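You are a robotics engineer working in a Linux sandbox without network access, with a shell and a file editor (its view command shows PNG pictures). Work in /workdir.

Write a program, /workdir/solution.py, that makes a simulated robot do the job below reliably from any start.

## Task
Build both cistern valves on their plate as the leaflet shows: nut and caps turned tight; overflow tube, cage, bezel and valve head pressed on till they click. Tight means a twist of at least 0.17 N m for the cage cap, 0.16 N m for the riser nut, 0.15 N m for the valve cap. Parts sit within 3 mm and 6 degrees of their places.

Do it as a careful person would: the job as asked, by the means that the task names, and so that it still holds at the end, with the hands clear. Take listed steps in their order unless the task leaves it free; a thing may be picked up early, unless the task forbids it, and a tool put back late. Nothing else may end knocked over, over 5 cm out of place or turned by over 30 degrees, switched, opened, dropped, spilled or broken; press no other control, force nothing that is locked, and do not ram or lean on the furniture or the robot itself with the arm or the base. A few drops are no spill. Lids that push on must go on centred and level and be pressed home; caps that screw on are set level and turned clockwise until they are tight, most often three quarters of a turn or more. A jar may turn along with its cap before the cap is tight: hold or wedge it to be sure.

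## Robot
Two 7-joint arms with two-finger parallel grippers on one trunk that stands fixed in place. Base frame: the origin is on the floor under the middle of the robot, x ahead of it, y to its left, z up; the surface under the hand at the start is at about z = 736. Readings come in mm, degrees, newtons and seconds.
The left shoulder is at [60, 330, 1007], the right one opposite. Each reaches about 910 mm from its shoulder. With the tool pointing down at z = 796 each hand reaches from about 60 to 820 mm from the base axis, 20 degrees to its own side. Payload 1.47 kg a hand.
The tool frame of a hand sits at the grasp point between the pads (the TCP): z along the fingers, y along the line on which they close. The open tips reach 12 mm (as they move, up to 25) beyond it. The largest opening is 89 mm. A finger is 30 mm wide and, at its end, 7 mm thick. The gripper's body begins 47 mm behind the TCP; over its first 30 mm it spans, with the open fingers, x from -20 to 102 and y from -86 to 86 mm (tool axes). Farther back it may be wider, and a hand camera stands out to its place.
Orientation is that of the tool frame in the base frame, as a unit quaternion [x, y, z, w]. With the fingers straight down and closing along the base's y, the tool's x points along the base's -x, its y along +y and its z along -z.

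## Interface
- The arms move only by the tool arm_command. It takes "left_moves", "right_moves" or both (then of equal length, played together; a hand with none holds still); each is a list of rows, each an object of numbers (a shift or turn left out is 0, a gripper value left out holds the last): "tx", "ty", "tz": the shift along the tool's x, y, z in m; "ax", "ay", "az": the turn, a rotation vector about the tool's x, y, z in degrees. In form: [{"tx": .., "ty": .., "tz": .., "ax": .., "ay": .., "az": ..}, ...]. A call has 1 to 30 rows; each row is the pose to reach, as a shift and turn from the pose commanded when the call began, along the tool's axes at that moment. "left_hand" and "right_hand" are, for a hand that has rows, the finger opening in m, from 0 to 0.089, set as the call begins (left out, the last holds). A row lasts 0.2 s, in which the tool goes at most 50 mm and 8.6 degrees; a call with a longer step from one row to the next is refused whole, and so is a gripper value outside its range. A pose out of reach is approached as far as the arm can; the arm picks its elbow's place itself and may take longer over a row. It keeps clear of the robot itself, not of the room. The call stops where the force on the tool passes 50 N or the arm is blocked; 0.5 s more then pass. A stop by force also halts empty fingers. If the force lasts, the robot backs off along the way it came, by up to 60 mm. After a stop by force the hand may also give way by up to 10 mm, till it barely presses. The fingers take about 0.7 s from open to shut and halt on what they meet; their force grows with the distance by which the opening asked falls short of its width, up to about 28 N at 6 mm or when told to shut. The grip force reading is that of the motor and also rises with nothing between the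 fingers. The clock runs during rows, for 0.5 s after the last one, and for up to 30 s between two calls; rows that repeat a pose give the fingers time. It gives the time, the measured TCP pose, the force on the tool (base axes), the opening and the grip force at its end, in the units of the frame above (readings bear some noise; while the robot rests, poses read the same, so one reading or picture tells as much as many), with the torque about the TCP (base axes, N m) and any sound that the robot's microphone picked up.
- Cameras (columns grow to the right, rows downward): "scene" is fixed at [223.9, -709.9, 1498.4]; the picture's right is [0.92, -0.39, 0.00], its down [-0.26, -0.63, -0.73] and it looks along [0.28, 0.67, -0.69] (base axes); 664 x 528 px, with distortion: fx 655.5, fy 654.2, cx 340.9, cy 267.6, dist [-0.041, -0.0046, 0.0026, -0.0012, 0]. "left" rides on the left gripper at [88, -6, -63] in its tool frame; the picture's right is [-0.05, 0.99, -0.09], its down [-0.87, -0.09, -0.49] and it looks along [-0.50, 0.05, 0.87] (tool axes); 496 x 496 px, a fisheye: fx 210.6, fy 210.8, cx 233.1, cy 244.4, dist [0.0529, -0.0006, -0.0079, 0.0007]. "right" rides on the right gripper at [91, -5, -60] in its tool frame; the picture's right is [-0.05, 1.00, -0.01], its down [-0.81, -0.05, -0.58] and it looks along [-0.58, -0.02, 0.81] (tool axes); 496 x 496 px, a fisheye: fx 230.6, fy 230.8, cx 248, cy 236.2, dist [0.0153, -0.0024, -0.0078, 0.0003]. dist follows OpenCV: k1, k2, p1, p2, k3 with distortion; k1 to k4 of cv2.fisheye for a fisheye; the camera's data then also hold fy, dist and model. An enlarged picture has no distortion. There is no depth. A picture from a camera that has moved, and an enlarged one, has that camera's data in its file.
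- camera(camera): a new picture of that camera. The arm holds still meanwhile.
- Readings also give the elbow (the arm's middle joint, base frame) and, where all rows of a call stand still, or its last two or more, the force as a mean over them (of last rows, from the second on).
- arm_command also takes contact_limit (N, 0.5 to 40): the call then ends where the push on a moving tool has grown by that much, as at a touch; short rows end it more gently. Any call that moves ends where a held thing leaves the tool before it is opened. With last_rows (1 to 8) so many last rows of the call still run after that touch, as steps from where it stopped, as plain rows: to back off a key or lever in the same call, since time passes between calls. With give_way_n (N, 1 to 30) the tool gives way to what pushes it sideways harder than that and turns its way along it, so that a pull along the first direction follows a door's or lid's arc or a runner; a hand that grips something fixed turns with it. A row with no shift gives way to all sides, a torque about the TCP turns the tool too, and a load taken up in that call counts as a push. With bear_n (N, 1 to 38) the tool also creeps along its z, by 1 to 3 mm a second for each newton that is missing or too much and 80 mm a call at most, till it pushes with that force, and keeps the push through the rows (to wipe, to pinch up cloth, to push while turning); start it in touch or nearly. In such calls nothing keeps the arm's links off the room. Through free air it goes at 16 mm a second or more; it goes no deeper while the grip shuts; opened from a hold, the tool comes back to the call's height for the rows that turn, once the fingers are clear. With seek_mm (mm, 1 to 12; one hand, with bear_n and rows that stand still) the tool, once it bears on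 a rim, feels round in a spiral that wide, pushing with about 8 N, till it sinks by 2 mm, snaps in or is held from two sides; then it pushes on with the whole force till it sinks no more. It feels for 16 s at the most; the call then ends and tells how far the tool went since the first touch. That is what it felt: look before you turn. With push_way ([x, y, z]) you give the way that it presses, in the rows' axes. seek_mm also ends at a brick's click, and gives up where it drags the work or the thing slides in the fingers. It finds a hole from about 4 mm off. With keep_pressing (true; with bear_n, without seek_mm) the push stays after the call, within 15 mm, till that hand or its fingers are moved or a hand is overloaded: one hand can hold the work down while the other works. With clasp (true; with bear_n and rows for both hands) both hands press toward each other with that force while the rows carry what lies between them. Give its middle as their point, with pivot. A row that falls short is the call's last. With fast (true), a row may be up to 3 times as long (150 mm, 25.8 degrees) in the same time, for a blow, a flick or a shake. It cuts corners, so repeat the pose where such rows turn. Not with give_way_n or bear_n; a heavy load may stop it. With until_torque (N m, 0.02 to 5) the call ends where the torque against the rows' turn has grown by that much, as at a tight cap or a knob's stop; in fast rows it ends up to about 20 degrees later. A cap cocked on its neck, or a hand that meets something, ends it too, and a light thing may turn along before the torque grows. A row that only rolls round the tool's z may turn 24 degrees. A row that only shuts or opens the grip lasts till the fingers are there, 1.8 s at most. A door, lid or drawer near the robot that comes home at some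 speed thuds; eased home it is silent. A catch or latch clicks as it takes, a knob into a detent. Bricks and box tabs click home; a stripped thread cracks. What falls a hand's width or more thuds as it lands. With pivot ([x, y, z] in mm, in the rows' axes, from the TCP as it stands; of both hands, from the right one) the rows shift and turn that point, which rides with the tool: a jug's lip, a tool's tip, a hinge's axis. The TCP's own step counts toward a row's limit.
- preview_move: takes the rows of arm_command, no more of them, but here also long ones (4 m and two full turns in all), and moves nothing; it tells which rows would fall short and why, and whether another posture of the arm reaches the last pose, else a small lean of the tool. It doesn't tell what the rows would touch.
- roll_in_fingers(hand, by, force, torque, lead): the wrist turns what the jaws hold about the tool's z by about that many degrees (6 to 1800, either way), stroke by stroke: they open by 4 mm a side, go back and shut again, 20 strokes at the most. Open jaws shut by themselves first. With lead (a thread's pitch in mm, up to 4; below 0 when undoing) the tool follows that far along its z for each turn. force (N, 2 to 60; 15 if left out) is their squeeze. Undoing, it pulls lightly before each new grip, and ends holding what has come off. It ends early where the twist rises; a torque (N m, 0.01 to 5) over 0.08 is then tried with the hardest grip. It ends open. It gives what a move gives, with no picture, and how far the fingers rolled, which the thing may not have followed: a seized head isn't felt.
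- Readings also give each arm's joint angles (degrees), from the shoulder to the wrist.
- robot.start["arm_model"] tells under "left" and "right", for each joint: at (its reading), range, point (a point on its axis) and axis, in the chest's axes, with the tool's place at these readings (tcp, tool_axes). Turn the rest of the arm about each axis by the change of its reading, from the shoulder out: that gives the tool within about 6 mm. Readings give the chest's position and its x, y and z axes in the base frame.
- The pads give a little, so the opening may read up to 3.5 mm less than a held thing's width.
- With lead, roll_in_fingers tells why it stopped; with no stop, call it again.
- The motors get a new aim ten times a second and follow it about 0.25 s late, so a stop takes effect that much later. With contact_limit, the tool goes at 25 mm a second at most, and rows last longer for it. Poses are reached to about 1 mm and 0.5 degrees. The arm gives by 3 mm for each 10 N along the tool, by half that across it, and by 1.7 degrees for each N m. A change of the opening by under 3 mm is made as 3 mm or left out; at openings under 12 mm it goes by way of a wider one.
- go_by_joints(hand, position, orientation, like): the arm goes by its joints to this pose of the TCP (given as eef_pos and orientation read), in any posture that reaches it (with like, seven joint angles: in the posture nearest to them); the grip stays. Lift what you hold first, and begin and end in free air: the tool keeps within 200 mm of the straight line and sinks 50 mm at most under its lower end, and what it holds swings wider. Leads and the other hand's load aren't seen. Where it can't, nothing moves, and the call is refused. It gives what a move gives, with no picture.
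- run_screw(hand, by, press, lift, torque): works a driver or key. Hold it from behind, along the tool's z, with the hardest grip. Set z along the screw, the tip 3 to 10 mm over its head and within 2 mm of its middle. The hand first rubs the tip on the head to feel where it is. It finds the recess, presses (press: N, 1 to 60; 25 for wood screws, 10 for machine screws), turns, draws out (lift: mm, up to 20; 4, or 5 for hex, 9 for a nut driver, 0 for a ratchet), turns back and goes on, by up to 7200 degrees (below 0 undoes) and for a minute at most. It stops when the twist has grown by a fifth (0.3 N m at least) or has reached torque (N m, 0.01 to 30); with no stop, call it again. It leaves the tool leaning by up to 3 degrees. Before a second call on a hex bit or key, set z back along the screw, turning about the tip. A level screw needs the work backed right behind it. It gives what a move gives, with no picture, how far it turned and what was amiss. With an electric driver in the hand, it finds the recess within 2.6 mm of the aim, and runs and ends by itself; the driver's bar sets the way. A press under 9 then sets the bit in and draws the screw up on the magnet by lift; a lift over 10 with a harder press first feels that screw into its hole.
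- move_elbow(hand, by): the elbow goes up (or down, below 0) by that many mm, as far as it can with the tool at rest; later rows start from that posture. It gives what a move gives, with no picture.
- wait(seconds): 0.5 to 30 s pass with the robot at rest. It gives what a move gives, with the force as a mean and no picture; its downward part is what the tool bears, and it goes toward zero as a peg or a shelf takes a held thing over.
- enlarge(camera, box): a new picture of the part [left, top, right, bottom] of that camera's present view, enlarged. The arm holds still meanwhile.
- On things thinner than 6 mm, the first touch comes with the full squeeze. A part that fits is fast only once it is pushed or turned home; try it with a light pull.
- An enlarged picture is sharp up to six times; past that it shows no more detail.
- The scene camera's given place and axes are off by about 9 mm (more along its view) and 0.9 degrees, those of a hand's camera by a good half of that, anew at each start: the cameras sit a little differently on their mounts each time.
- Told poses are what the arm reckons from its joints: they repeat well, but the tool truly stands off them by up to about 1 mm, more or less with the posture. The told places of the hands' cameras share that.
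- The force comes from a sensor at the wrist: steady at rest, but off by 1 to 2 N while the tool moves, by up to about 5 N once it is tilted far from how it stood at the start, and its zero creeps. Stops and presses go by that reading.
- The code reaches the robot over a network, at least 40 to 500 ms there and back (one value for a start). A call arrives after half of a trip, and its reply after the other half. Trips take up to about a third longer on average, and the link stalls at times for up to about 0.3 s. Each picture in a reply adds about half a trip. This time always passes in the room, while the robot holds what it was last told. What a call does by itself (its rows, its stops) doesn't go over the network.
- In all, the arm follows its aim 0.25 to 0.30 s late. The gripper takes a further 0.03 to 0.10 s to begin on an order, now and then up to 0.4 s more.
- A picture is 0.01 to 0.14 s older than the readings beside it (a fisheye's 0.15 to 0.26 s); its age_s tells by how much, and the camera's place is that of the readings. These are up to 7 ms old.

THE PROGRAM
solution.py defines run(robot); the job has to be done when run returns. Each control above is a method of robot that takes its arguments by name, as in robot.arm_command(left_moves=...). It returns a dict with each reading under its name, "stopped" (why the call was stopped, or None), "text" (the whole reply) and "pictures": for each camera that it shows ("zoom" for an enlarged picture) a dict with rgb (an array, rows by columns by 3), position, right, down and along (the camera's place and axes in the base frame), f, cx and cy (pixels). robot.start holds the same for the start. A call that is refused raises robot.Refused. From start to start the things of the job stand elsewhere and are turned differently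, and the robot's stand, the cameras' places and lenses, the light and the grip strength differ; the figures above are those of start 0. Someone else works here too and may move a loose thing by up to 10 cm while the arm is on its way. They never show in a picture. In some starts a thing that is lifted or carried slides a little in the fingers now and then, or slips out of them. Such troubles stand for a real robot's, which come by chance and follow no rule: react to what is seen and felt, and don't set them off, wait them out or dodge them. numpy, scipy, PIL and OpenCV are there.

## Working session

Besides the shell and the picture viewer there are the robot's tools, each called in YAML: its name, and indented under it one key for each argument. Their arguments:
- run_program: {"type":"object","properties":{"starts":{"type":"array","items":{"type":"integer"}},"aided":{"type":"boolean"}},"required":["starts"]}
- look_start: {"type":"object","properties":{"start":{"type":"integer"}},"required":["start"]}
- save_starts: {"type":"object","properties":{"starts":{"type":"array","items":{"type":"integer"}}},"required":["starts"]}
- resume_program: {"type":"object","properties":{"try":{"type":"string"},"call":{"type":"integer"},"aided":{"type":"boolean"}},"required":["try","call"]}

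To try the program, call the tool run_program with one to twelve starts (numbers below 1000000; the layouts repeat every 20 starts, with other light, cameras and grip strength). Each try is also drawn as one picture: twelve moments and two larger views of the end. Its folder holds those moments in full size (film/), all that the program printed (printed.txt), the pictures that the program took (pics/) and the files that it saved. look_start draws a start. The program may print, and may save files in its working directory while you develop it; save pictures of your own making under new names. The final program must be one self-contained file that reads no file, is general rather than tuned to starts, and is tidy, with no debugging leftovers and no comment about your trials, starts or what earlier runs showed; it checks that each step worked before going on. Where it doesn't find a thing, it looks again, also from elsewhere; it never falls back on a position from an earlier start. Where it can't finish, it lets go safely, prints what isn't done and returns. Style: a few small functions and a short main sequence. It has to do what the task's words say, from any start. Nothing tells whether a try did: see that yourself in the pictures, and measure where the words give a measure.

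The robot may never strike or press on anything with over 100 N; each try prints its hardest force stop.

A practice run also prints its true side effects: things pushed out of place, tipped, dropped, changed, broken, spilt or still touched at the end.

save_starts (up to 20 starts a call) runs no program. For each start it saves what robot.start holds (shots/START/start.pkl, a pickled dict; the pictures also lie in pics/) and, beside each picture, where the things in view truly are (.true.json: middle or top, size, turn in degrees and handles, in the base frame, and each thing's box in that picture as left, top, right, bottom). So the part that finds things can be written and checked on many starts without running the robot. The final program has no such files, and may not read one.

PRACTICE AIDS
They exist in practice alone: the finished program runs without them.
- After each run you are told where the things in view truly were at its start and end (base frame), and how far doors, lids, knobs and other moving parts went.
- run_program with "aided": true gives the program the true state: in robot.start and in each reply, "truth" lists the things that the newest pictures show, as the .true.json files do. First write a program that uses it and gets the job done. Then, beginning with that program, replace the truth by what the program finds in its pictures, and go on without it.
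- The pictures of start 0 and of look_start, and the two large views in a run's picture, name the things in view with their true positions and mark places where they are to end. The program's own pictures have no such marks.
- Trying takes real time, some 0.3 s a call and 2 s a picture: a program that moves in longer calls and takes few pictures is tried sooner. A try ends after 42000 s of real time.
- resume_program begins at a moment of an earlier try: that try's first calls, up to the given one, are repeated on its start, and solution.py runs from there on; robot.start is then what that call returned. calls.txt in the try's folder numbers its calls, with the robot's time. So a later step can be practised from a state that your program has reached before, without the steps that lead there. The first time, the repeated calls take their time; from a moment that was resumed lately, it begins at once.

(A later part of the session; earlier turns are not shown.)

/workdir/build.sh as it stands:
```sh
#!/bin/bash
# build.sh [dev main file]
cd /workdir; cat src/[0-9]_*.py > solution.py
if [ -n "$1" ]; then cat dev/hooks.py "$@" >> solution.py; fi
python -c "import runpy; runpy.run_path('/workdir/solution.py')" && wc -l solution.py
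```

```bash
cd /workdir && ./build.sh dev/m_a.py && cat dev/m_a.py && wc -l src/* && cat src/8_main.py
```

```text
1759 solution.py
STATE=None; N=19
def run(robot):
    arms=None
    try:
        robot,arms,bench=begin(robot,STATE)
        for step in LEAFLET[:N]:
            if step.name in bench.fitted: continue
            save(robot,arms,bench,step.name)
            install(arms,bench,step)
        save(robot,arms,bench,'end')
    except Exception:
        traceback.print_exc(file=sys.stdout)
    try:
        free_hands(arms,bench); make_way(arms,None,bench)
    except Exception:
        traceback.print_exc(file=sys.stdout)
    print(' '*4000)
  316 src/1_parts.py
  152 src/2_vision.py
  319 src/3_arm.py
  150 src/4_survey.py
  140 src/5_work.py
  246 src/6_hands.py
  216 src/7_fit.py
  106 src/8_main.py
 1645 total


# ---------------------------------------------------------------- the job

def visit(arms, bench, step, anew=False):
    """Has a hand over the part's place, if need be anew from another side; gives its arm."""
    home = bench.home(step)
    for arm in arms * (not anew):
        if norm((arm.hand.at - home.foot) * FLAT) < 25 and arm.hand.axes[2, 2] < -0.99 and arm.hand.width > 2 * home.radius:
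            return arm
    arm = nearest(arms, home)
    place = home.foot + (max(entry(bench, home), home.height + step.rest) + 50) * UP
    hands = [Hand(place, pointing_down(angle), 2 * home.radius + 10) for angle in range(0, 360, 15)]
    make_way(arms, arm, bench)
    travel(arm, bench, easiest(arm, hands, bench.beside(home), arm.hand.axes[:, 1] * anew))
    return arm


def make_click(arms, bench, step):
    """Presses on the snap fits of the step's valve in turn while a click is missing, or was undone by a pop."""
    stack = [body.name for body in bench.stack(bench.home(step))]
    below = [other for other in LEAFLET if other.clicks and other.name in stack]
    for suspect in 3 * ([step] * step.clicks + (below[1:] or below)):
        if sum(arm.clicks for arm in arms) >= bench.clicks + step.clicks:
            return
        arm = visit(arms, bench, step)
        if suspect.name == "valve cage" and suspect is not step:
            push_cage(arm, bench)
        else:
            push_on_top(arm, bench, suspect, bench.home(suspect).moved(suspect.rest * UP))
    if sum(arm.clicks for arm in arms) < bench.clicks + step.clicks:
        print(f"A click is missing at the {step.name}.")


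def settle(arms, bench, step):
    """Sees how the part sits on its valve, and presses or turns it home."""
    home = bench.home(step)
    body = inspect(visit(arms, bench, step), bench, step)
    for _ in range(0 if step.clicks or step.torque else 3):
        if body.foot[2] > home.foot[2] + 2.5:
            push_on_top(visit(arms, bench, step), bench, step, body)
            body = inspect(visit(arms, bench, step), bench, step)
    if body.foot[2] < home.foot[2] + step.rest + 5:
        make_click(arms, bench, step)
        if step.torque:
            tighten(arms, bench, step, body)
    return body if body.foot[2] < home.foot[2] + 2.5 and not step.torque else inspect(visit(arms, bench, step), bench, step)


def free_hands(arms, bench):
    """Opens the hands; one that carries a part sets it down first."""
    for arm in arms:
        if arm.gripping and not arm.held:
            arm.grip(arm.hand.width + 16)
        elif arm.held and (sees_load(arm) or arm.gripping):
            set_down(arm, bench, arm)
        arm.held = None


def find_again(arms, bench, step, tries):
    """After a mishap, looks for the part on its valve and on the table."""
    home, taken = bench.home(step), step.name not in bench.loose
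    last = bench.loose.get(step.name) or arms[0].load or arms[1].load or home
    free_hands(arms, bench)
    if taken and step.name in bench.loose:
        return
    if norm((last.foot - home.foot) * FLAT) < 25 or step.name in bench.fallen and tries > 2:
        with suppress(Trouble):
            inspect(visit(arms, bench, step, anew=True), bench, step, -0.1 if last is home else 0.4 - tries / 10)
            bench.loose.pop(step.name, None)
            return
    look_for(arms, bench, step.name, last.middle)


def install(arms, bench, step):
    """Gets one part from the table to its place, with several tries."""
    for tries in range(7):
        try:
            if tries:
                find_again(arms, bench, step, tries)
            if step.name in bench.loose:
                put_on(fetch(arms, bench, step), bench, step)
            body, home = settle(arms, bench, step), bench.home(step)
            if body.foot[2] < home.foot[2] + 5:
                bench.fitted[step.name], bench.clicks = home, sum(arm.clicks for arm in arms)
                return
            print(f"The {step.name} sits too high.")
            if not step.torque or body.foot[2] > home.foot[2] + step.rest + 5:
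                bench.loose[step.name] = body
                put_on(fetch(arms, bench, step), bench, step)
        except (Trouble, arms[0].robot.Refused) as trouble:
            print(f"At the {step.name}: {trouble}.")
    raise Trouble(f"the {step.name} could not be fitted")


def run(robot):
    arms, bench = [Arm(robot, "left"), Arm(robot, "right")], Bench()
    try:
        get_ready(arms, bench)
        for step in LEAFLET:
            install(arms, bench, step)
    except (Trouble, robot.Refused) as trouble:
        print(f"Stopped: {trouble}. Not fitted:", ", ".join(s.name for s in LEAFLET if s.name not in bench.fitted))
    with suppress(Trouble, robot.Refused):
        free_hands(arms, bench)
        make_way(arms, None, bench)
```

```bash
cd /workdir && cat src/7_fit.py
```

```text
# ---------------------------------------------------------------- fitting

def lower(arm, hand, end, *careful):
    """Feels down to a height above the hand's pose; tells if it touched.

    Near the careful heights it goes step by step, steering out the arm's wavering and yielding to side forces.
    """
    rest = arm.force
    while (height := arm.aim.at[2] - hand.at[2]) > end + 0.1:
        goal = max([end] + [min(z + 2.5, height - 0.9) for z in careful if height > z - 3.5])
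        push = (arm.force - rest) * FLAT
        give = unit(push) * np.clip(0.4 * norm(push) - 0.25, 0, 0.6)
        hand = hand.moved(give)
        steer = give + 0.7 * (hand.at - arm.hand.at) * FLAT
        if arm.feel(arm.aim.moved(steer + (goal - height) * UP), 3, 3) or arm.force[2] > rest[2] + 2.5:
            return True
    return False


def lowest_way(bench, step, hand, wanted):
    """How near the hand can come to the wanted height above its pose without meeting the step's valve."""
    stack, least = np.vstack([other.skin for other in bench.stack(bench.home(step))]), 0.5 if step.push > 4 else 1.5
    return next((z for z in np.arange(wanted, 100, 0.5) if hand.moved(z * UP).gap(stack) > least), 100)


def put_on(arm, bench, step):
    """Centres the held part over its post and pushes it down as far as the hand can go."""
    home, post = bench.home(step), bench.fitted[step.post]
    rise = entry(bench, home)
    hover = approach(arm, bench, home)[1].moved((rise + 20) * UP)
    views = two_views(arm, bench, post, hover)
    match, seen = locate(post, views, around(4), (2, 2, 2), 0.4 * (post.height > 80), bench.stack(post))
    print('  measure',post.name,arm.name,'%.2f'%match,(seen.foot-post.foot)@frame(UP,views[0].axes[:,0]))
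    if not sees_load(arm):
        raise Trouble(f"the {step.name} has slipped")
    if match < 0.33:
        raise Trouble(f"the {post.name} cannot be made out")
    bench.recentre(seen)
    home, post = bench.home(step), bench.fitted[step.post]
    hand = carried(arm.hand, arm.load, home)
    is_washer = step.name == "cone washer"  # which drags on the inlet while it is squeezed
    low = lowest_way(bench, step, hand, rise - 12 if is_washer else -4)
    arm.go(hand.moved((rise + 4.5) * UP))
    mouth = post.top[2] - home.foot[2] - step.neck * bench.scale
    while lower(arm, hand, low, rise, mouth, step.rest) and not arm.shut:
        height = arm.hand.at[2] - hand.at[2]
        if is_washer or height < step.rest + np.clip((mouth - step.rest) / 2, 2.5, 7):
            arm.press(min(step.push, 28), hand.at[2] + low)
            break
        if height < low + 3:
            break
        if not arm.seek():
            raise Trouble(f"the {step.name} does not go on")
        hand = hand.moved((arm.aim.at - hand.at) * FLAT)
    if arm.shut:
        raise Trouble(f"the {step.name} has slipped")
    print(' put_on',step.name,arm.load.foot-home.foot,'low',low,'rise %.1f'%rise)
    release(arm, 30 + step.hold)
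    if is_washer:
        push_on_top(arm, bench, step, home.moved(rise * UP))


def inspect(arm, bench, step, lead=-0.1):
    """Where on its valve the part now sits; its outline must have that lead over the edges that it would hide."""
    home, post = bench.home(step), bench.fitted[step.post]
    home = home.moved((home.middle - post.top)[2] * post.axis * FLAT)
    rise = entry(bench, home) + 2
    span = np.clip(120 - home.height, 10, rise)
    view = arm.look(home.moved(span / 2 * UP), 6 + span / 3)
    match, seen = locate(home, [view], np.outer(np.arange(-3, rise, 0.5), post.axis), (1, 1, 3), 2, bench.stack(home))
    hidden = fit(post, [view], (1, 1, 1), 0, [Stencil(seen), *bench.stack(post)])[0]
    print(' after %.2f col %.1f'%(match,view.off_colour(seen, bench.stack(home))),seen.foot-home.foot,arm.name,step.name,'hid %.2f'%hidden)
    if match - 0.03 * view.off_colour(seen, bench.stack(home)) ** 2 < max(0.2, hidden + lead):
        raise Trouble(f"the {step.name} is not on its valve")
    return replace(home, foot=home.foot * FLAT + seen.foot * UP)


def push_on_top(arm, bench, step, body):
    """Presses a part down with the fingertips on its rim, crosswise to how they were, which levels a cocked one."""
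    rim = body.scale * body.shape.corner[body.shape.corner[:, 1] == body.shape.height, 0]
    width, points = 2 * rim.min() - 3 if step.clicks else rim.min() + rim.max() + 0.5, bench.beside(body)
    hands = [Hand(body.top, pointing_down(angle), width).back(fingertip(width)) for angle in range(0, 360, 15)]
    hand = easiest(arm, hands, points, arm.hand.axes[:, 1])
    low = lowest_way(bench, step, hand, bench.home(step).foot[2] - body.foot[2] - 4)
    travel(arm, bench, hand.moved(10 * UP))
    if lower(arm, hand, low, 0, low + 4):
        arm.press(step.push + 4, hand.at[2] + low)
    arm.feel(arm.aim.moved(4 * UP), 8, 2)
    arm.grip(2 * body.radius + 10)
    arm.go(hand.moved((40 + max(0, entry(bench, body) - body.height)) * UP))


def push_cage(arm, bench):
    """Presses the cage down by its sides, when its top is covered."""
    cage = bench.fitted["valve cage"]
    hands = [grip_on(cage, 0.5 * cage.height, angle, 55, (0, 0, 12)).opened(14) for angle in range(0, 360, 10)]
    hand = easiest(arm, hands, bench.obstacles(cage.name))
    travel(arm, bench, hand.back(50))
    arm.feel(hand, 4, 4)
    arm.take_hold(cage.middle, hand.width - 14)
    arm.press(36, hand.at[2] - 7)
    arm.grip(hand.width)
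    arm.go(hand.back(50))


def steady(arms, bench, cap):
    """Grips the valve head from the side, as the riser would turn with the cap; gives the arm that does."""
    head = bench.fitted["valve head"]
    arm = min(arms, key=lambda arm: arm.side * (bench.fitted["seat"].foot - head.foot)[1])
    hands = [grip_on(head, 0.9 * head.height, -angle * arm.side, 90, (0, 0, 7)).opened(16) for angle in (70, 80, 90)]
    hand = easiest(arm, hands, bench.beside(cap))
    make_way(arms, arm, bench)
    travel(arm, bench, hand.back(45))
    match, seen = locate(head, [arm.look(head)], around(4) @ hand.axes.T, (1, 0.1, 1), 0, [cap, *bench.stack(head)])
    print(' steady',match,seen.foot-head.foot,arm.reply[arm.name+'_joint angles'])
    if match < 0.3 or arm.feel(hand.moved((seen.foot - head.foot) * [1, 1, 0.5]), 5, 4):
        raise Trouble("the valve head cannot be held")
    arm.take_hold(seen.middle, hand.width - 16)
    return arm


def strokes(arms, bench, step):
    """The longest easy clockwise stroke on a cap or nut: (arm, the hand's first pose, degrees)."""
    body, points, options = bench.home(step), bench.obstacles(step.name), []
    points = points[norm(points - body.middle) < 350]
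    overhang = entry(bench, body) - body.height  # of the post, which the leaning hand has to reach past
    for arm, lean in itertools.product(arms, (0, 30, 35, 40, 47, 55)):
        depth = min(13, 100 - overhang) if lean else step.hold * body.scale - 1
        hands = [grip_on(body, depth, angle, lean) for angle in range(360, 0, -10)]
        costs = np.array(2 * [effort(arm, hand.opened(10), points) for hand in hands])
        options += [(costs[i:i + n + 1].max() / 2 + 600 / n + lean / 2 + 80 * (lean > 0), arm, hands[i], 10 * n)
                    for i in range(36) for n in range(3, 19)]
    cost, *choice = min(options, key=first)
    if cost == np.inf:
        raise Trouble(f"no way to turn the {body.name}")
    return choice


def turned(hand, centre, start, end):
    """Poses that turn the hand clockwise, between two angles, down the thread through the centre."""
    angles = np.linspace(start, end, int(abs(end - start) / 8.2) + 2)[1:]
    return [hand.moved(-centre).moved(centre - PITCH * angle / 360 * UP, turn(-angle * UP)) for angle in angles]


def dry_stroke(arm, start, centre, stroke):
    """Turns the open hand through the stroke and back; gives how its readings drift with the angle."""
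    angles, readings = np.linspace(0, stroke, stroke // 25 + 2), [arm.wrench(centre)]
    for begin, end in zip(angles, angles[1:]):
        arm.follow(turned(start, centre, begin, end))
        readings.append(arm.wrench(centre))
    arm.follow(turned(start, centre, stroke, 0) + [start])
    return make_interp_spline(angles, readings - readings[0], 1)


def wind(arm, centre, stroke, torque, rest, drift):
    """Turns what the fingers hold through a stroke, or until the twist is past the torque: (degrees, whether tight).

    The hand bears down and shifts with any side force, which could lever the valve out of its snap fit.
    Friction builds up along a stroke, so a twist that is only a little past the torque counts only early in it.
    """
    done = firm = slow = 0
    felt, clicks = arm.wrench(centre) - rest, arm.clicks
    while done < stroke and firm < 10 and arm.clicks == clicks:
        shift = 0.2 * (felt[:3] - 8 * UP)
        hand, centre = arm.aim.moved(shift), centre + shift
        stopped = arm.follow(turned(hand, centre, 0, 2 if slow else min(24, stroke - done)), until_torque=0.13 + slow / 5)
        done += wrap(bearing(hand.axes[:, 1]) - bearing(arm.aim.axes[:, 1])) + 1e-3
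        felt = arm.wrench(centre) - rest - drift(done)
        firm += (felt[3] > torque + 0.05) + 10 * (felt[3] > torque + 0.2)
        slow = 5 if stopped else max(slow - 1, felt[3] > torque - 0.05)
        print(' %.0f:%.2f(%.0f,%.0f)'%(done,felt[3],norm(felt[:2]),felt[2]),end='')
    print()
    return done, felt[3] > torque + 0.2 or firm >= 10 and done < 60


def screw(arms, bench, step, body):
    """Turns a cap or nut down, stroke by stroke, until it is tight."""
    arm, last, stroke = strokes(arms, bench, step)
    print(' strokes',arm.name,arm.attitude(last),stroke)
    make_way(arms, arm, bench)
    start, clicks = last.opened(10).moved(body.foot - bench.home(step).foot), arm.clicks
    travel(arm, bench, start.moved(20 * UP))
    arm.feel(start, 3, 4)
    match, seen = locate(body, [arm.look(body)], around(3), (1.5, 1, 1), 0, bench.stack(body))
    centre = (seen if match > 0.35 else body).middle
    start = start.moved((centre - body.middle) * FLAT)
    drift = dry_stroke(arm, start, centre, stroke)
    for _ in range(3000 // stroke + 2):
        rest = arm.wrench(centre)
        centre = arm.take_hold(centre, last.width)
        done, tight = wind(arm, centre, stroke, step.torque, rest, drift)
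        arm.follow([replace(arm.aim, at=arm.hand.at)])
        arm.grip(start.width)
        if arm.clicks < clicks:
            raise Trouble("a snap fit came loose")
        if tight:
            return arm.go(arm.aim.moved(40 * UP))
        start = start.moved(-min(PITCH * done / 360, start.at[2] - last.at[2]) * UP)
        arm.follow(turned(start, centre, done, 0) + [start])
    raise Trouble(f"the {step.name} does not get tight")


def tighten(arms, bench, step, body):
    """Screws a cap or nut tight, with the other hand's help where it takes that."""
    if step.post != "valve head":
        return screw(arms, bench, step, body)
    holder = steady(arms, bench, body)
    bench.hands = [holder.hand]
    try:
        return screw([arm for arm in arms if arm is not holder], bench, step, body)
    finally:
        bench.hands = []
        holder.grip(holder.hand.width + 16)
        holder.go(holder.aim.back(120))
```

```bash
cd /workdir && cat src/6_hands.py
```

```text
# ---------------------------------------------------------------- choosing poses

def effort(arm, hand, points):
    """How awkward a pose is, for the arm's limits and for nearby things; infinite if it won't do."""
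    slack, roll = min(arm.slack(hand), arm.slack(hand.moved(40 * UP)), arm.leeway(hand)), arm.attitude(hand)[2]
    if slack < 2 or abs(roll) > 145 or arm.bend(hand) < 20:
        return np.inf
    gap = min(arm.gap(hand, points), hand.back(25).gap(points))
    return 120 / gap + 40 / slack + (roll / 90) ** 2 if gap > 0.5 else np.inf


def nearest(arms, body):
    return min(arms, key=lambda arm: norm(arm.shoulder - body.foot))


def easiest(arm, hands, points, across=np.zeros(3)):
    """The least awkward of the poses, if it can be with the fingers closing across the given line."""
    cost, hand = min(((effort(arm, hand, points) + 8 * abs(hand.axes[:, 1] @ across), hand) for hand in hands), key=first)
    if cost == np.inf:
        raise Trouble(f"no room for the {arm.name} hand")
    return hand


def carried(hand, body, goal, angle=0):
    """Where the hand is once the body in it is at the goal, turned by the angle about the vertical."""
    rotation = turn(angle * UP) @ turn(swing(body.axis, goal.axis))
    return hand.moved(goal.middle - rotation @ body.middle, rotation)


def best_carry(arm, hand, body, goal, points):
    """The least awkward way to have the body at the goal: (effort, hand)."""
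    hands = [carried(hand, body, goal, angle) for angle in range(0, 360, 15)]
    return min(((effort(arm, hand.opened(10), points), hand) for hand in hands), key=first)


def grip_on(body, depth, angle, lean=0, shift=(0, 0, 0)):
    """The hand with its fingers on the body and their tips that far from its top or upper end, then shifted."""
    end = body.reversed if body.axis[2] < -0.9 else body
    axes = frame(end.axis, UP + [0.01, 0, 0]) @ pointing_down(angle, lean)
    tips = end.top - depth * end.axis + axes @ shift
    heights = np.arange(0, body.shape.height, 0.4)
    x, _, z = ((body.foot + np.outer(heights * body.scale, body.axis) - tips) @ axes).T
    between = heights[(abs(x) < 15) & (z < 0)]
    width = 2 * body.scale * body.shape.radius_between(*between[[0, -1]]) if len(between) > 5 else 0
    return Hand(tips, axes, width).back(fingertip(width))


def grips(body, hold):
    """Ways to take a part: (cost, the fingers' lean against its axis, the hand with its fingers on it)."""
    if body.upright:
        depth, shifts, leans = hold * body.scale, ((0, 0), (7, 0), (-7, 0)), (0, 10, 20, 30, 38, -15, -25)
    elif body.standing:
        depth, shifts, leans = body.height - 2, ((0, 0), (6, 0), (12, 0), (-13, 2)), (-37, 30, 45, 53, 59)
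    else:
        depth, shifts = min(body.height / 2, 35), ((0, 10), (0, 0), (-4, 0), (4, 0))
        leans = (-45, -37, -30, -55, -75, -90, -105, -120, 60, 75, 90, 105, 120, 135)
    for angle, lean, (side, bite) in itertools.product(range(0, 360, 10), leans, shifts):
        hand = grip_on(body, depth, angle, lean, (side, 0, bite))
        bite -= max(0, body.lowest + 2.3 - hand.lowest) / max(0.5, -hand.axes[2, 2])
        if hand.axes[2, 2] < -0.5 and bite > (3 - depth if body.standing else -4):
            yield 2 * abs(side) - bite, lean, grip_on(body, depth, angle, lean, (side, 0, bite))


def next_rest(hand, body):
    """How a part held like this is best left at the origin: upright or about to fall so, else on its side."""
    across, upright = unit(hand.axes[:, 1] * FLAT), Body(body.name, np.zeros(3), UP, body.scale)
    tilted = (upright.spun(way * tilt * across).lowered_to(0) for tilt in (0, 15, 30, 45, 60, 70) for way in (1, -1))
    for goal in itertools.chain(itertools.takewhile(lambda goal: goal.rights_itself, tilted),
                                lying(body.name, body.scale, bearing(across) + np.array([90, -90]))):
        pose = carried(hand, body, goal)
        drop, lean = (20, 74) if body.name in RUBBER else (1 if goal.rights_itself else 8, 61)
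        if pose.lowest > -drop and norm(swing(-UP, pose.axes[:, 2])) < lean and goal.axis @ body.axis > -0.9:
            return goal
    return body.moved(-body.middle).lowered_to(0)


def choose_grip(arms, bench, step):
    """The arm, its hand's pose and how much wider to open it, to get the part home with the fewest changes of grip."""
    body, home = bench.loose[step.name], bench.home(step)
    points = bench.obstacles(step.name)
    points = points[norm(points - body.middle) < 350]
    over = Hand(home.foot + (entry(bench, home) + body.height) * UP, pointing_down(0), 0)
    options = []
    for cost, lean, hand in grips(body, step.hold):
        cost += 100 * sum(norm(hand.at - other.at) < 50 and np.vdot(hand.axes, other.axes) > 2.7 for other in bench.blocked)
        if not body.upright:
            cost += 10 * hand.axes[2, 2] + 30 * abs(hand.axes[2, 1]) + 70 * norm(next_rest(hand, body).axis - UP)
        rooms = [(room, extra) for room, extra in ((22, 0), (14, 2), (7, 12)) if hand.width and
                 (body.upright or all(hand.opened(room).back(way).gap(body.skin) > 2 for way in range(0, 60, 10)))]
        for arm, (room, extra) in itertools.product(arms, rooms):
            if body.upright and (lean or arm.slack(over) < 12):
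                extra += 80 + abs(lean)
            options.append((cost + extra + effort(arm, hand.opened(room), points), arm, hand, room))
    cost, *choice = min(options, key=first, default=[np.inf])
    if cost == np.inf:
        raise Trouble(f"no way to take the {step.name}")
    return choice


def entry(bench, home):
    """How far above its home a part is clear of everything on its valve."""
    return max(other.top[2] for other in bench.stack(home)) - home.foot[2]


# ---------------------------------------------------------------- handling

def two_views(arm, bench, body, hover):
    """Pictures of a body from the hover pose, where the arm then is, and from straight above it."""
    travel(arm, bench, hover.moved((body.middle - hover.at - hover.axes @ arm.eye) * FLAT), stay_high=True)
    above = arm.look(body)
    travel(arm, bench, hover)
    return [arm.look(body), above]


def measure(arm, bench, body, hover):
    """Where exactly a loose part is, and after a fall which way round."""
    views, shifts = two_views(arm, bench, body, hover), around(9, 0 if body.standing else 6)
    poses = slopes(body) + slopes(body.reversed) * (body.name in bench.fallen and not (body.upright and body.shape.symmetric))
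    match, seen = max((locate(pose, views, shifts, (2, 2, 2), leeway(body)[1]) for pose in poses),
                      key=lambda found: found[0] + 0.06 * found[1].upright)
    print('  measure',body.name,arm.name,'%.2f col %.1f'%(match,views[0].off_colour(seen)),(seen.foot-body.foot)@frame(UP,views[0].axes[:,0]))
    if match < 0.35 or views[0].off_colour(seen) > 5 or fit(seen, views[:1], (0, 0, 0))[0] < 0.25:
        bench.misses.append(body)
        bench.blocked.append(replace(hover, at=body.middle))
        raise Trouble(f"the {body.name} is not where it was")
    return seen


def close_on(arm, body, width):
    """Shuts the fingers on a part; on rubber only so far that it keeps its shape."""
    soft, (least, most) = body.name in RUBBER, RUBBER.get(body.name, (-2.5, 4))
    for slack in np.arange(10 if soft else 1) / 20:
        arm.grip(soft * (width - (least + most) / 2 - 0.3))
        print('  close',body.name,'%.1f %.1f'%(width,arm.hand.width-width))
        if least - slack < width - arm.hand.width < most + slack:
            break
        arm.grip(max(width, arm.hand.width) + 4)
    else:
        raise Trouble(f"the fingers missed the {body.name}")
    arm.holds(body)
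    flat = max(0, 1 - (arm.hand.width + 0.7) / width) * soft
    arm.held = replace(arm.held, foot=arm.held.foot * [1, 0, 1], axis=unit(arm.held.axis * [1, 0, 1]), squash=(0, flat, 0))


def pick(arm, bench, body, hand, room):
    """Takes a loose part, unless it turns out to lie the other way round; tells whether it did."""
    away = 25 + (body.skin[:, 2].max() - hand.lowest if body.standing else 35)
    bench.loose[body.name] = seen = measure(arm, bench, body, hand.opened(room).back(away))
    if seen.axis @ body.axis < 0.9:
        return False
    hand = carried(hand, body, seen)
    low = replace(hand, width=2 * body.radius).opened(room)
    low = low.moved((seen.foot[2] - low.lowest) * UP)
    if body.upright and body.top[2] < bench.level + 50 and low.gap(bench.obstacles(body.name)) > 3:
        arm.go(hand.back(away), width=low.width)
        rise = arm.touch(low, 6)
        seen = seen.moved(rise)
        print('  TOUCH',body.name,arm.name,'%.2f'%rise[2],'table %.2f'%(seen.foot[2]-bench.level))
        arm.go(hand.moved(rise))
    else:
        arm.go(hand.back(away - 15))
        arm.centre_on(seen.middle)
        if arm.feel(arm.aim.back(15 - away), 4, 3) and norm(arm.hand.at - hand.at) > 8:
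            bench.blocked.append(hand)
            arm.go(hand.back(away))
            raise Trouble(f"something is in the way to the {body.name}")
    arm.centre_on(seen.middle)
    close_on(arm, seen, hand.width)
    del bench.loose[body.name]
    arm.go(arm.aim.moved(30 * UP))
    if not (sees_load(arm) or arm.gripping):
        raise Trouble(f"the {body.name} did not come along")
    return True


def sees_load(arm):
    """Measures how the part sits in the fingers; tells whether it is there."""
    view = arm.look(arm.load)
    view.riders = [arm.hand]
    slides = np.outer(np.arange(-35 if arm.gripping else -10, 10, 0.5), UP)
    match, seen = locate(arm.load, [view], slides, (1, 0.7, 0.7), 1)
    print('  LOAD',seen.name,arm.name,'%.2f'%match,(seen.foot-arm.load.foot)@frame(UP,view.axes[:,0]))
    if match > 0.35:
        arm.holds(seen)
    return match > 0.35 and not arm.shut


def release(arm, rise):
    body, arm.held = replace(arm.load, squash=(0, 0, 0)), None
    arm.grip(arm.hand.width + 9 + np.mean(RUBBER.get(body.name, 0)))
    arm.go(arm.aim.back(rise))
    return body


def choose_spot(arm, bench, helper):
    """The hand's pose that leaves its part on the table where the helper can take it."""
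    body, points = arm.load, bench.obstacles()
    tree, rest = cKDTree(points[:, :2]), next_rest(arm.hand, body)
    far = sum(np.maximum(0, abs(norm((bench.spots - a.shoulder) * FLAT) - 520) - 90) for a in (arm, helper))
    room = np.minimum(tree.query(bench.spots[:, :2])[0], 110)
    best = np.inf, None
    for count, spot in enumerate(bench.spots[np.argsort(far - room + 0.05 * norm(bench.spots - body.middle))]):
        near = points[norm(points - spot) < 400]
        for angle in range(0, 360, 20):
            hand = carried(arm.hand, body, rest.moved(spot), angle)
            cost, goal = effort(arm, hand.opened(10), near), arm.held.moved(hand.at, hand.axes)
            if cost < best[0]:
                ways = [(way, 0) for way in range(0, 360, 60)] if rest.rights_itself else [(0, -37)]
                cost += min(effort(helper, grip_on(goal, goal.height / 3, *way).opened(14), near) for way in ways)
                best = min(best, (cost + 200 / max(0.1, tree.query(goal.skin[:, :2])[0].min() - 8), hand), key=first)
        if best[0] < 8 + count / 2:
            return best[1]
    raise Trouble(f"no room to set the {body.name} down")


def set_down(arm, bench, helper):
    hand = choose_spot(arm, bench, helper)
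    hand = hand.moved(max(0, bench.level - hand.lowest) * UP)
    travel(arm, bench, hand.moved(35 * UP))
    if not arm.feel(hand.moved(10 * UP), 4, 4):
        arm.feel(hand.moved(-8 * UP), 3, 1)
    body = release(arm, 75)
    if body.rights_itself:
        body = replace(body, axis=UP).lowered_to(bench.level)
    bench.loose[body.name] = body


def fetch(arms, bench, step):
    """Gets the part into the fingers of an arm that can fit it, upright and taken from above."""
    for _ in range(5):
        arm, hand, room = choose_grip(arms, bench, step)
        make_way(arms, arm, bench)
        if pick(arm, bench, bench.loose[step.name], hand, room):
            home = bench.home(step)
            if arm.held.axis[2] < -0.99 and approach(arm, bench, home)[0] < np.inf:
                return arm
            set_down(arm, bench, nearest(arms, home))
    raise Trouble(f"the {step.name} could not be brought to its valve")


def approach(arm, bench, home):
    """The hand's pose with the part at home, by a way that the arm can go: (effort, hand)."""
    cost, hand = best_carry(arm, arm.hand, arm.load, home, bench.beside(home))
    return cost if arm.slack(hand.moved((entry(bench, home) + 20) * UP)) > 0 else np.inf, hand
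```

run_program:
  starts: [53]
  aided: true

```text
start 53: the program ran to its end; ended at 2693 s after 1699 calls; force stops 0; side effects: none; picture: runs/076_start53/film.png
truly, at the start (base frame, mm): outlet seal middle [427.0, 210.0, 750.0], turned 156.0 degrees; half flush float middle [562.0, 496.0, 753.0], turned 74.0 degrees; float spacer middle [595.0, 549.0, 750.0], turned 18.0 degrees; full flush float middle [394.0, 396.0, 750.0], turned -87.0 degrees; ring button middle [448.0, -235.0, 752.0], turned -2.0 degrees; centre button middle [311.0, 474.0, 754.0], turned 88.0 degrees; cone washer middle [442.0, 18.0, 745.0], turned -168.0 degrees; grit filter middle [608.0, 220.0, 752.0], turned 37.0 degrees; riser pipe middle [590.0, -111.0, 786.0], turned -3.0 degrees; float stop middle [412.0, -104.0, 748.0], turned 103.0 degrees; fill float middle [499.0, -130.0, 761.0], turned -16.0 degrees; diaphragm middle [424.0, 324.0, 749.0], turned -123.0 degrees; overflow tube middle [672.0, 97.0, 758.0], turned 14.0 degrees; valve cage middle [715.0, 470.0, 774.0], turned 47.0 degrees; cage cap middle [667.0, -242.0, 753.0], turned 68.0 degrees; button bezel middle [536.0, 333.0, 755.0], turned 133.0 degrees
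truly, at the end (base frame, mm): outlet seal middle [551.0, 164.0, 767.0], turned 140.0 degrees; half flush float middle [551.0, 164.0, 805.0], turned 14.0 degrees; float spacer middle [550.0, 164.0, 826.0], turned 4.0 degrees; full flush float middle [551.0, 165.0, 843.0], turned -72.0 degrees; ring button middle [551.0, 165.0, 905.0], turned 42.0 degrees; centre button middle [551.0, 165.0, 907.0], turned 109.0 degrees; cone washer middle [564.0, 42.0, 773.0], turned -161.0 degrees; grit filter middle [564.0, 43.0, 807.0], turned 22.0 degrees; riser pipe middle [564.0, 42.0, 822.0], turned 11.0 degrees; float stop middle [564.0, 42.0, 792.0], turned 150.0 degrees; fill float middle [564.0, 42.0, 818.0], turned -1.0 degrees; diaphragm middle [563.0, 42.0, 880.0], turned -153.0 degrees; overflow tube middle [551.0, 164.0, 815.0], turned -176.0 degrees; valve cage middle [551.0, 165.0, 818.0], turned 61.0 degrees; cage cap middle [551.0, 165.0, 878.0], turned -102.0 degrees; button bezel middle [551.0, 165.0, 895.0], turned 117.0 degrees
```

```bash
cd /workdir && cat src/3_arm.py
```

```text
# ---------------------------------------------------------------- the arms

OPEN = 88.0
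PALM = -46.0  # along the tool, from the TCP


def fingertip(width):
    """How far the tips reach beyond the TCP at this opening."""
    return np.sqrt(55 ** 2 - (width / 2 - 9) ** 2) - 30


@dataclass(frozen=True)
class Hand:
    """The gripper at a pose and an opening, as a set of boxes."""
    at: np.ndarray
    axes: np.ndarray
    width: float

    @property
    def boxes(self):
        half, tip = self.width / 2, fingertip(self.width)
        finger = np.array([[(-15, half, tip - 8), (15, half + 7, tip)],
                           [(-16, half, tip - 42), (16, half + 13, tip - 8)],
                           [(-18, half, -80), (18, 53 + 0.76 * half, tip - 42)]])
        rest = [[(-20, -50, -80), (29, 50, PALM)], [(-55, -45, -135), (75, 45, -80)],
                [(70, -32, -105), (116, 24, -56)], [(-55, -55, -300), (55, 55, -135)]]
        return np.vstack([finger, np.sort(finger * [1, -1, 1], 1), rest])

    @property
    def lowest(self):
        return self.at[2] + (self.boxes * self.axes[2]).min(1).sum(1).min()

    @property
    def skin(self):
        points = [grid(*np.linspace(low, high, 8).T) for low, high in self.boxes]
        return self.at + np.vstack(points) @ self.axes.T

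    def moved(self, shift, rotation=np.eye(3)):
        return Hand(rotation @ self.at + shift, rotation @ self.axes, self.width)

    def back(self, way):
        return self.moved(-way * self.axes[:, 2])

    def opened(self, by):
        return replace(self, width=min(OPEN, self.width + by))

    def gap(self, points, limit=40):
        """The least distance to the points; below zero if one is inside."""
        local = (points - self.at) @ self.axes
        local = local[(abs(local - [30, 0, -137]) < np.array([86, 87, 163]) + limit).all(1), None]
        low, high = self.boxes.transpose(1, 0, 2)
        out = np.maximum(low - local, local - high)
        return (norm(np.maximum(out, 0)) + np.minimum(out.max(2), 0)).min(initial=limit)

    def hides(self, points, eye):
        start, way = (eye - self.at) @ self.axes, (points - eye) @ self.axes + 1e-9
        cuts = (self.boxes[:6] + [[-1], [1]] - start) / way[:, None, None]
        return (np.maximum(cuts.min(2).max(2), 0) < np.minimum(cuts.max(2).min(2), 1)).any(1)


def pointing_down(angle, lean=0):
    """Tool axes with the camera toward the angle and the fingers leaning toward the camera's side."""
    return frame(-UP, heading(angle)) @ turn([0, lean, 0])


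class Arm:
    """One arm with its camera, and what it holds."""

    def __init__(self, robot, name):
        self.robot, self.name, self.side = robot, name, 1 if name == "left" else -1
        self.shoulder = np.array([60, 330 * self.side, robot.start["chest position"][2]])
        self.held = None  # a Body, in the tool's frame
        self.clicks = 0  # how many it has heard, less the pops of parts that came loose
        self.datum = np.zeros(3)  # added to its readings, so that both arms agree on where things are
        self.read(robot.start)
        self.aim = self.hand  # the commanded pose, which the measured one wavers around
        self.lens = robot.start["pictures"][name]
        self.eye = (self.lens["position"] - self.hand.at) @ self.hand.axes
        self.sight = self.hand.axes.T @ camera_axes(self.lens)
        self.mount = np.zeros(6)  # how the camera truly sits: shift and turn in its own axes
        self.white = np.zeros(2)  # the tint that it gives the plate

    def read(self, reply):
        self.reply = reply
        self.hand = Hand(self.datum + reply[self.name + "_eef_pos"],
                         Rotation.from_quat(reply[self.name + "_orientation"]).as_matrix(),
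                         reply[self.name + "_grip_width"])
        self.force, self.moment = np.array(reply[self.name + "_force"]), np.array(reply[self.name + "_moment"])
        heard = str(reply.get("heard"))
        self.clicks += ("snap" in heard or "click" in heard) - ("pop" in heard)
        return reply

    def rezero(self, shift):
        self.datum = self.datum + shift
        self.aim, self.hand = self.aim.moved(shift), self.hand.moved(shift)

    def holds(self, body):
        self.held = body.moved(-self.hand.at @ self.hand.axes, self.hand.axes.T)

    @property
    def load(self):
        return self.held and self.held.moved(self.hand.at, self.hand.axes)

    @property
    def shut(self):
        return self.hand.width < 5

    @property
    def gripping(self):
        return not self.shut and self.reply[self.name + "_grip_force"] > 3

    def wrist(self, hand):
        """The way from the shoulder to the wrist, which sits beside the tool's axis."""
        way = hand.back(247).at - self.shoulder
        return way - 76 * frame(hand.axes[:, 2], way)[:, 0]

    def slack(self, hand):
        """How much farther the wrist could be from the shoulder."""
        return 645 - norm(self.wrist(hand))

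    def leeway(self, hand):
        """How much nearer the wrist could come to the trunk or to the other arm's shoulder."""
        wrist = hand.back(247).at[:2]
        return min(norm(wrist) - 240, norm(wrist - self.shoulder[:2] * [1, -1]) - 360, norm(wrist - self.shoulder[:2]) - 170)

    def within_reach(self, hand):
        for _ in range(4):
            hand = hand.moved(unit((hand.at - self.shoulder) * FLAT) * min(0, self.slack(hand)))
            hand = hand.moved(heading(180) * min(0, self.leeway(hand) + 10))
        return hand

    def gap(self, hand, points):
        """The least distance of the hand and the bulky wrist from the points."""
        return min(hand.gap(points), norm(points - self.shoulder - self.wrist(hand)).min(initial=200) - 100)

    def bend(self, hand):
        """The angle between the forearm and the tool, with the elbow up."""
        wrist = self.wrist(hand)
        drop = np.degrees(np.arccos(min(1, (norm(wrist) ** 2 + 351 ** 2 - 298 ** 2) / (702 * norm(wrist))))) + 13
        return norm(swing(turn(drop * unit(np.cross(UP, wrist))) @ unit(wrist), hand.axes[:, 2]))

    def attitude(self, hand):
        """The tool's lean from straight down (x, y) and its roll against the way from the shoulder."""
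        lean = swing(-UP, hand.axes[:, 2])
        roll = bearing(turn(-lean) @ hand.axes[:, 0]) - bearing(hand.at - self.shoulder)
        middle = 25 * self.side * np.sign(self.reply[self.name + "_joint angles"][6])
        return lean + UP * (middle + wrap(roll - middle))

    def between(self, start, end, shares):
        """Poses on the straight way between two, rolling the way that the wrist can."""
        a, b = [self.attitude(hand) + UP * bearing(hand.at - self.shoulder) for hand in (start, end)]
        return [Hand(start.at + s * (end.at - start.at), turn((a + s * (b - a)) * FLAT)
                     @ pointing_down(a[2] + s * (b[2] - a[2])), end.width) for s in shares]

    def steps(self, start, end, shift, angle=8):
        """Poses on the straight way between two, at most so far apart."""
        tenths = self.between(start, end, np.linspace(0, 1, 11))
        turning = 10 * max(norm(turn_vector(a.axes.T @ b.axes)) for a, b in zip(tenths, tenths[1:]))
        count = int(max(norm(end.at - start.at) / shift, turning / angle)) + 1
        return self.between(start, end, np.arange(1, count + 1) / count)

    def path(self, *hands):
        """The rows' poses from here through the given ones."""
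        poses = [self.aim]
        for start, end in zip((self.aim, *hands), hands):
            for pose in self.steps(start, end, 45, 7.5):
                poses += self.steps(poses[-1], self.within_reach(pose), 49)
        return poses[1:]

    def rows(self, poses):
        at, axes = self.aim.at, self.aim.axes
        steps = [np.r_[(pose.at - at) @ axes / 1000, turn_vector(axes.T @ pose.axes)].tolist() for pose in poses]
        return {self.name + "_moves": [dict(zip(("tx", "ty", "tz", "ax", "ay", "az"), step)) for step in steps]}

    def follow(self, poses, width=None, **options):
        """Runs through the poses; tells whether something stopped the arm."""
        if width is not None:
            options[self.name + "_hand"] = float(np.clip(width, 0, OPEN)) / 1000
        while poses:
            opening = self.hand.width
            stopped = self.read(self.robot.arm_command(**self.rows(poses[:22]), **options))["stopped"]
            self.aim = self.hand if stopped else poses[:22][-1]
            if not stopped:
                poses = poses[22:]
            elif "left the tool" in stopped and self.hand.width > opening - 3:  # a light hold also sets this off
                poses = self.path(*poses[int(stopped.split()[3]) - 1:])
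            else:
                return True
        return False

    def go(self, *hands, width=None):
        poses = self.path(*hands)
        stopped = self.follow(poses + 2 * poses[-1:], width)
        miss = norm(self.hand.at - poses[-1].at)
        self.aim = self.between(self.aim, self.hand, [0.3 if miss < 2 else 1])[0]
        if stopped or miss > 8:
            raise Trouble(f"the {self.name} arm did not get where it should")

    def untwist(self, height):
        """If the joints have wound up toward their ends, unwinds them at that height, near the shoulder."""
        joints = np.array(self.reply[self.name + "_joint angles"])
        if (abs(joints[[0, 2, 4]]) > (155 if self.held else [115, 115, 140])).any() or joints[5] < 0:
            way, back = bearing(self.hand.at - self.shoulder), self.aim
            hand = Hand((self.shoulder + 450 * heading(way)) * FLAT + height * UP, pointing_down(way), back.width)
            self.aim = self.hand
            self.follow(self.path(hand))
            with suppress(self.robot.Refused):
                self.read(self.robot.go_by_joints(hand=self.name, position=(hand.at - self.datum).tolist(),
                                                  orientation=Rotation.from_matrix(hand.axes).as_quat().tolist(),
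                                                  like=[-self.side * way, 10, 0, 100, 0, 70, 0]))
            self.aim = self.hand
            self.go(back.moved((height - back.at[2]) / 2 * UP), back)

    def feel(self, goal, force, step):
        """Goes slowly to the goal; tells whether it touched something on the way."""
        return self.follow(self.steps(self.aim, goal, step), contact_limit=force)

    def touch(self, hand, reach):
        """Feels for the table where the camera saw it; gives how far off it is, and corrects the camera's place."""
        if self.feel(hand.moved((reach + 3) * UP), 4, 5) or not self.feel(hand.moved(-reach * UP), 3, 1.5):
            raise Trouble(f"the {self.name} hand did not feel the table")
        self.press(2, hand.at[2] - reach)
        rise = (self.hand.at - hand.at) * UP
        self.mount[:3] += rise @ hand.axes @ self.sight
        return rise

    def grip(self, width):
        self.follow([self.aim], width)

    def centre_on(self, point):
        """Gets the point midway between the open fingers."""
        for _ in range(5):
            across = self.hand.axes[:, 1]
            off = (point - self.hand.at) @ across
            if abs(off) > 0.35:
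                self.follow([self.aim.moved(off * across)])

    def take_hold(self, centre, width):
        """Shuts the fingers on a fixed thing in stages, so as not to knock it; gives its centre as they feel it."""
        self.centre_on(centre)
        for opening in (width + 2, width - 1, 0):
            self.grip(opening)
        if abs(self.hand.width - width) > 4:
            raise Trouble("the fingers missed what they should hold")
        across = self.hand.axes[:, 1]
        return centre + across * ((self.hand.at - centre) @ across)

    @property
    def strain(self):
        """The force on the hand, with its tipping torque counted as a side force on top of a valve."""
        return self.force + np.cross(self.moment, UP) / 0.15

    def wrench(self, centre):
        """The strain, and the twist about the vertical through the centre."""
        return np.r_[self.strain, (self.moment + np.cross(self.hand.at - centre, self.force) / 1000)[2]]

    def press(self, force, floor=0):
        """Pushes straight down until it takes that force, clicks or the TCP is at the floor; then eases off.

        The arm bends outward under the push, which each step makes up for.
        """
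        start, rest, clicks = self.aim, self.strain, self.clicks
        outward, lag = unit((start.at - self.shoulder) * FLAT), -1
        for _ in range(40):
            push = self.strain - rest
            if self.clicks > clicks or push[2] > force or self.hand.at[2] < floor + 0.5:
                break
            clicks, last_lag, lag = self.clicks, lag, self.hand.at[2] - self.aim.at[2]
            sideways = (0.15 * push + 0.012 * push[2] * (start.at - self.hand.at)) * FLAT - 0.4 * (lag - last_lag) * outward
            self.follow([self.aim.moved(sideways - min(2, self.hand.at[2] - floor) * UP)])
        self.follow(self.steps(self.aim, replace(start, at=self.hand.at), 3))

    def seek(self):
        """Taps round the spot where the load has caught, until it sinks."""
        start = self.aim
        ways = [heading(bearing(start.axes[:, 0]) + angle) for angle in (0, 180, 60, 240, 120, 300)]
        for shift in [np.zeros(3)] + [reach * way for reach in (1.5, 3) for way in ways]:
            if shift.any():
                self.follow([self.aim.moved(2.5 * UP)])
                self.feel(start.moved(shift + 2.5 * UP), 3, 1)
                self.feel(self.hand.moved(-5.5 * UP), 2, 1)
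            self.press(6, start.at[2] - 3)
            if self.hand.at[2] < start.at[2] - 2:
                return True
        self.follow([self.aim.moved(2.5 * UP)])
        self.feel(start.moved(2.5 * UP), 3, 1)
        return False

    def enlarge(self, way, spread):
        """A picture in that direction from the camera, reaching so many degrees to each side."""
        way, lens = way @ self.hand.axes @ self.sight, self.lens
        angle = np.arctan2(norm(way[:2]), way[2])
        pixel = unit(way[:2]) * lens["f"] * angle * (1 + lens["dist"][0] * angle ** 2) + [lens["cx"], lens["cy"]]
        half = lens["f"] * np.radians(spread)
        box = np.clip(np.r_[pixel - half, pixel + half], [0, 0, 20, 20], [476, 476, 496, 496])
        picture = self.robot.enlarge(camera=self.name, box=box.astype(int).tolist())["pictures"]["zoom"]
        axes = camera_axes(picture)
        return View(cv2.GaussianBlur(picture["rgb"].astype("f"), (0, 0), 0.8),
                    self.datum + picture["position"] + axes @ self.mount[:3], axes @ turn(self.mount[3:]),
                    picture["f"], np.array([picture["cx"], picture["cy"]]) - 0.5,
                    [self.hand, self.load] if self.held else [self.hand], self.white)

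    def look(self, body, margin=10):
        """An enlarged picture of the place where the body should be."""
        camera = self.hand.at + self.hand.axes @ self.eye
        rays = unit(body.skin - camera)
        way = unit(rays.min(0) + rays.max(0))
        return self.enlarge(way, np.degrees(np.arccos((rays @ way).min()) + margin / norm(body.middle - camera)))

    def overview(self, level):
        """A wide picture of the table under the camera."""
        ways = [turn([side, 0, 0]) @ turn([0, -ahead, 0]) @ -UP for side in (-29, 0, 29) for ahead in (-6, 25)]
        return mosaic([self.enlarge(way, 17.5) for way in ways], level)


def camera_axes(picture):
    return np.array([picture["right"], picture["down"], picture["along"]]).T
```

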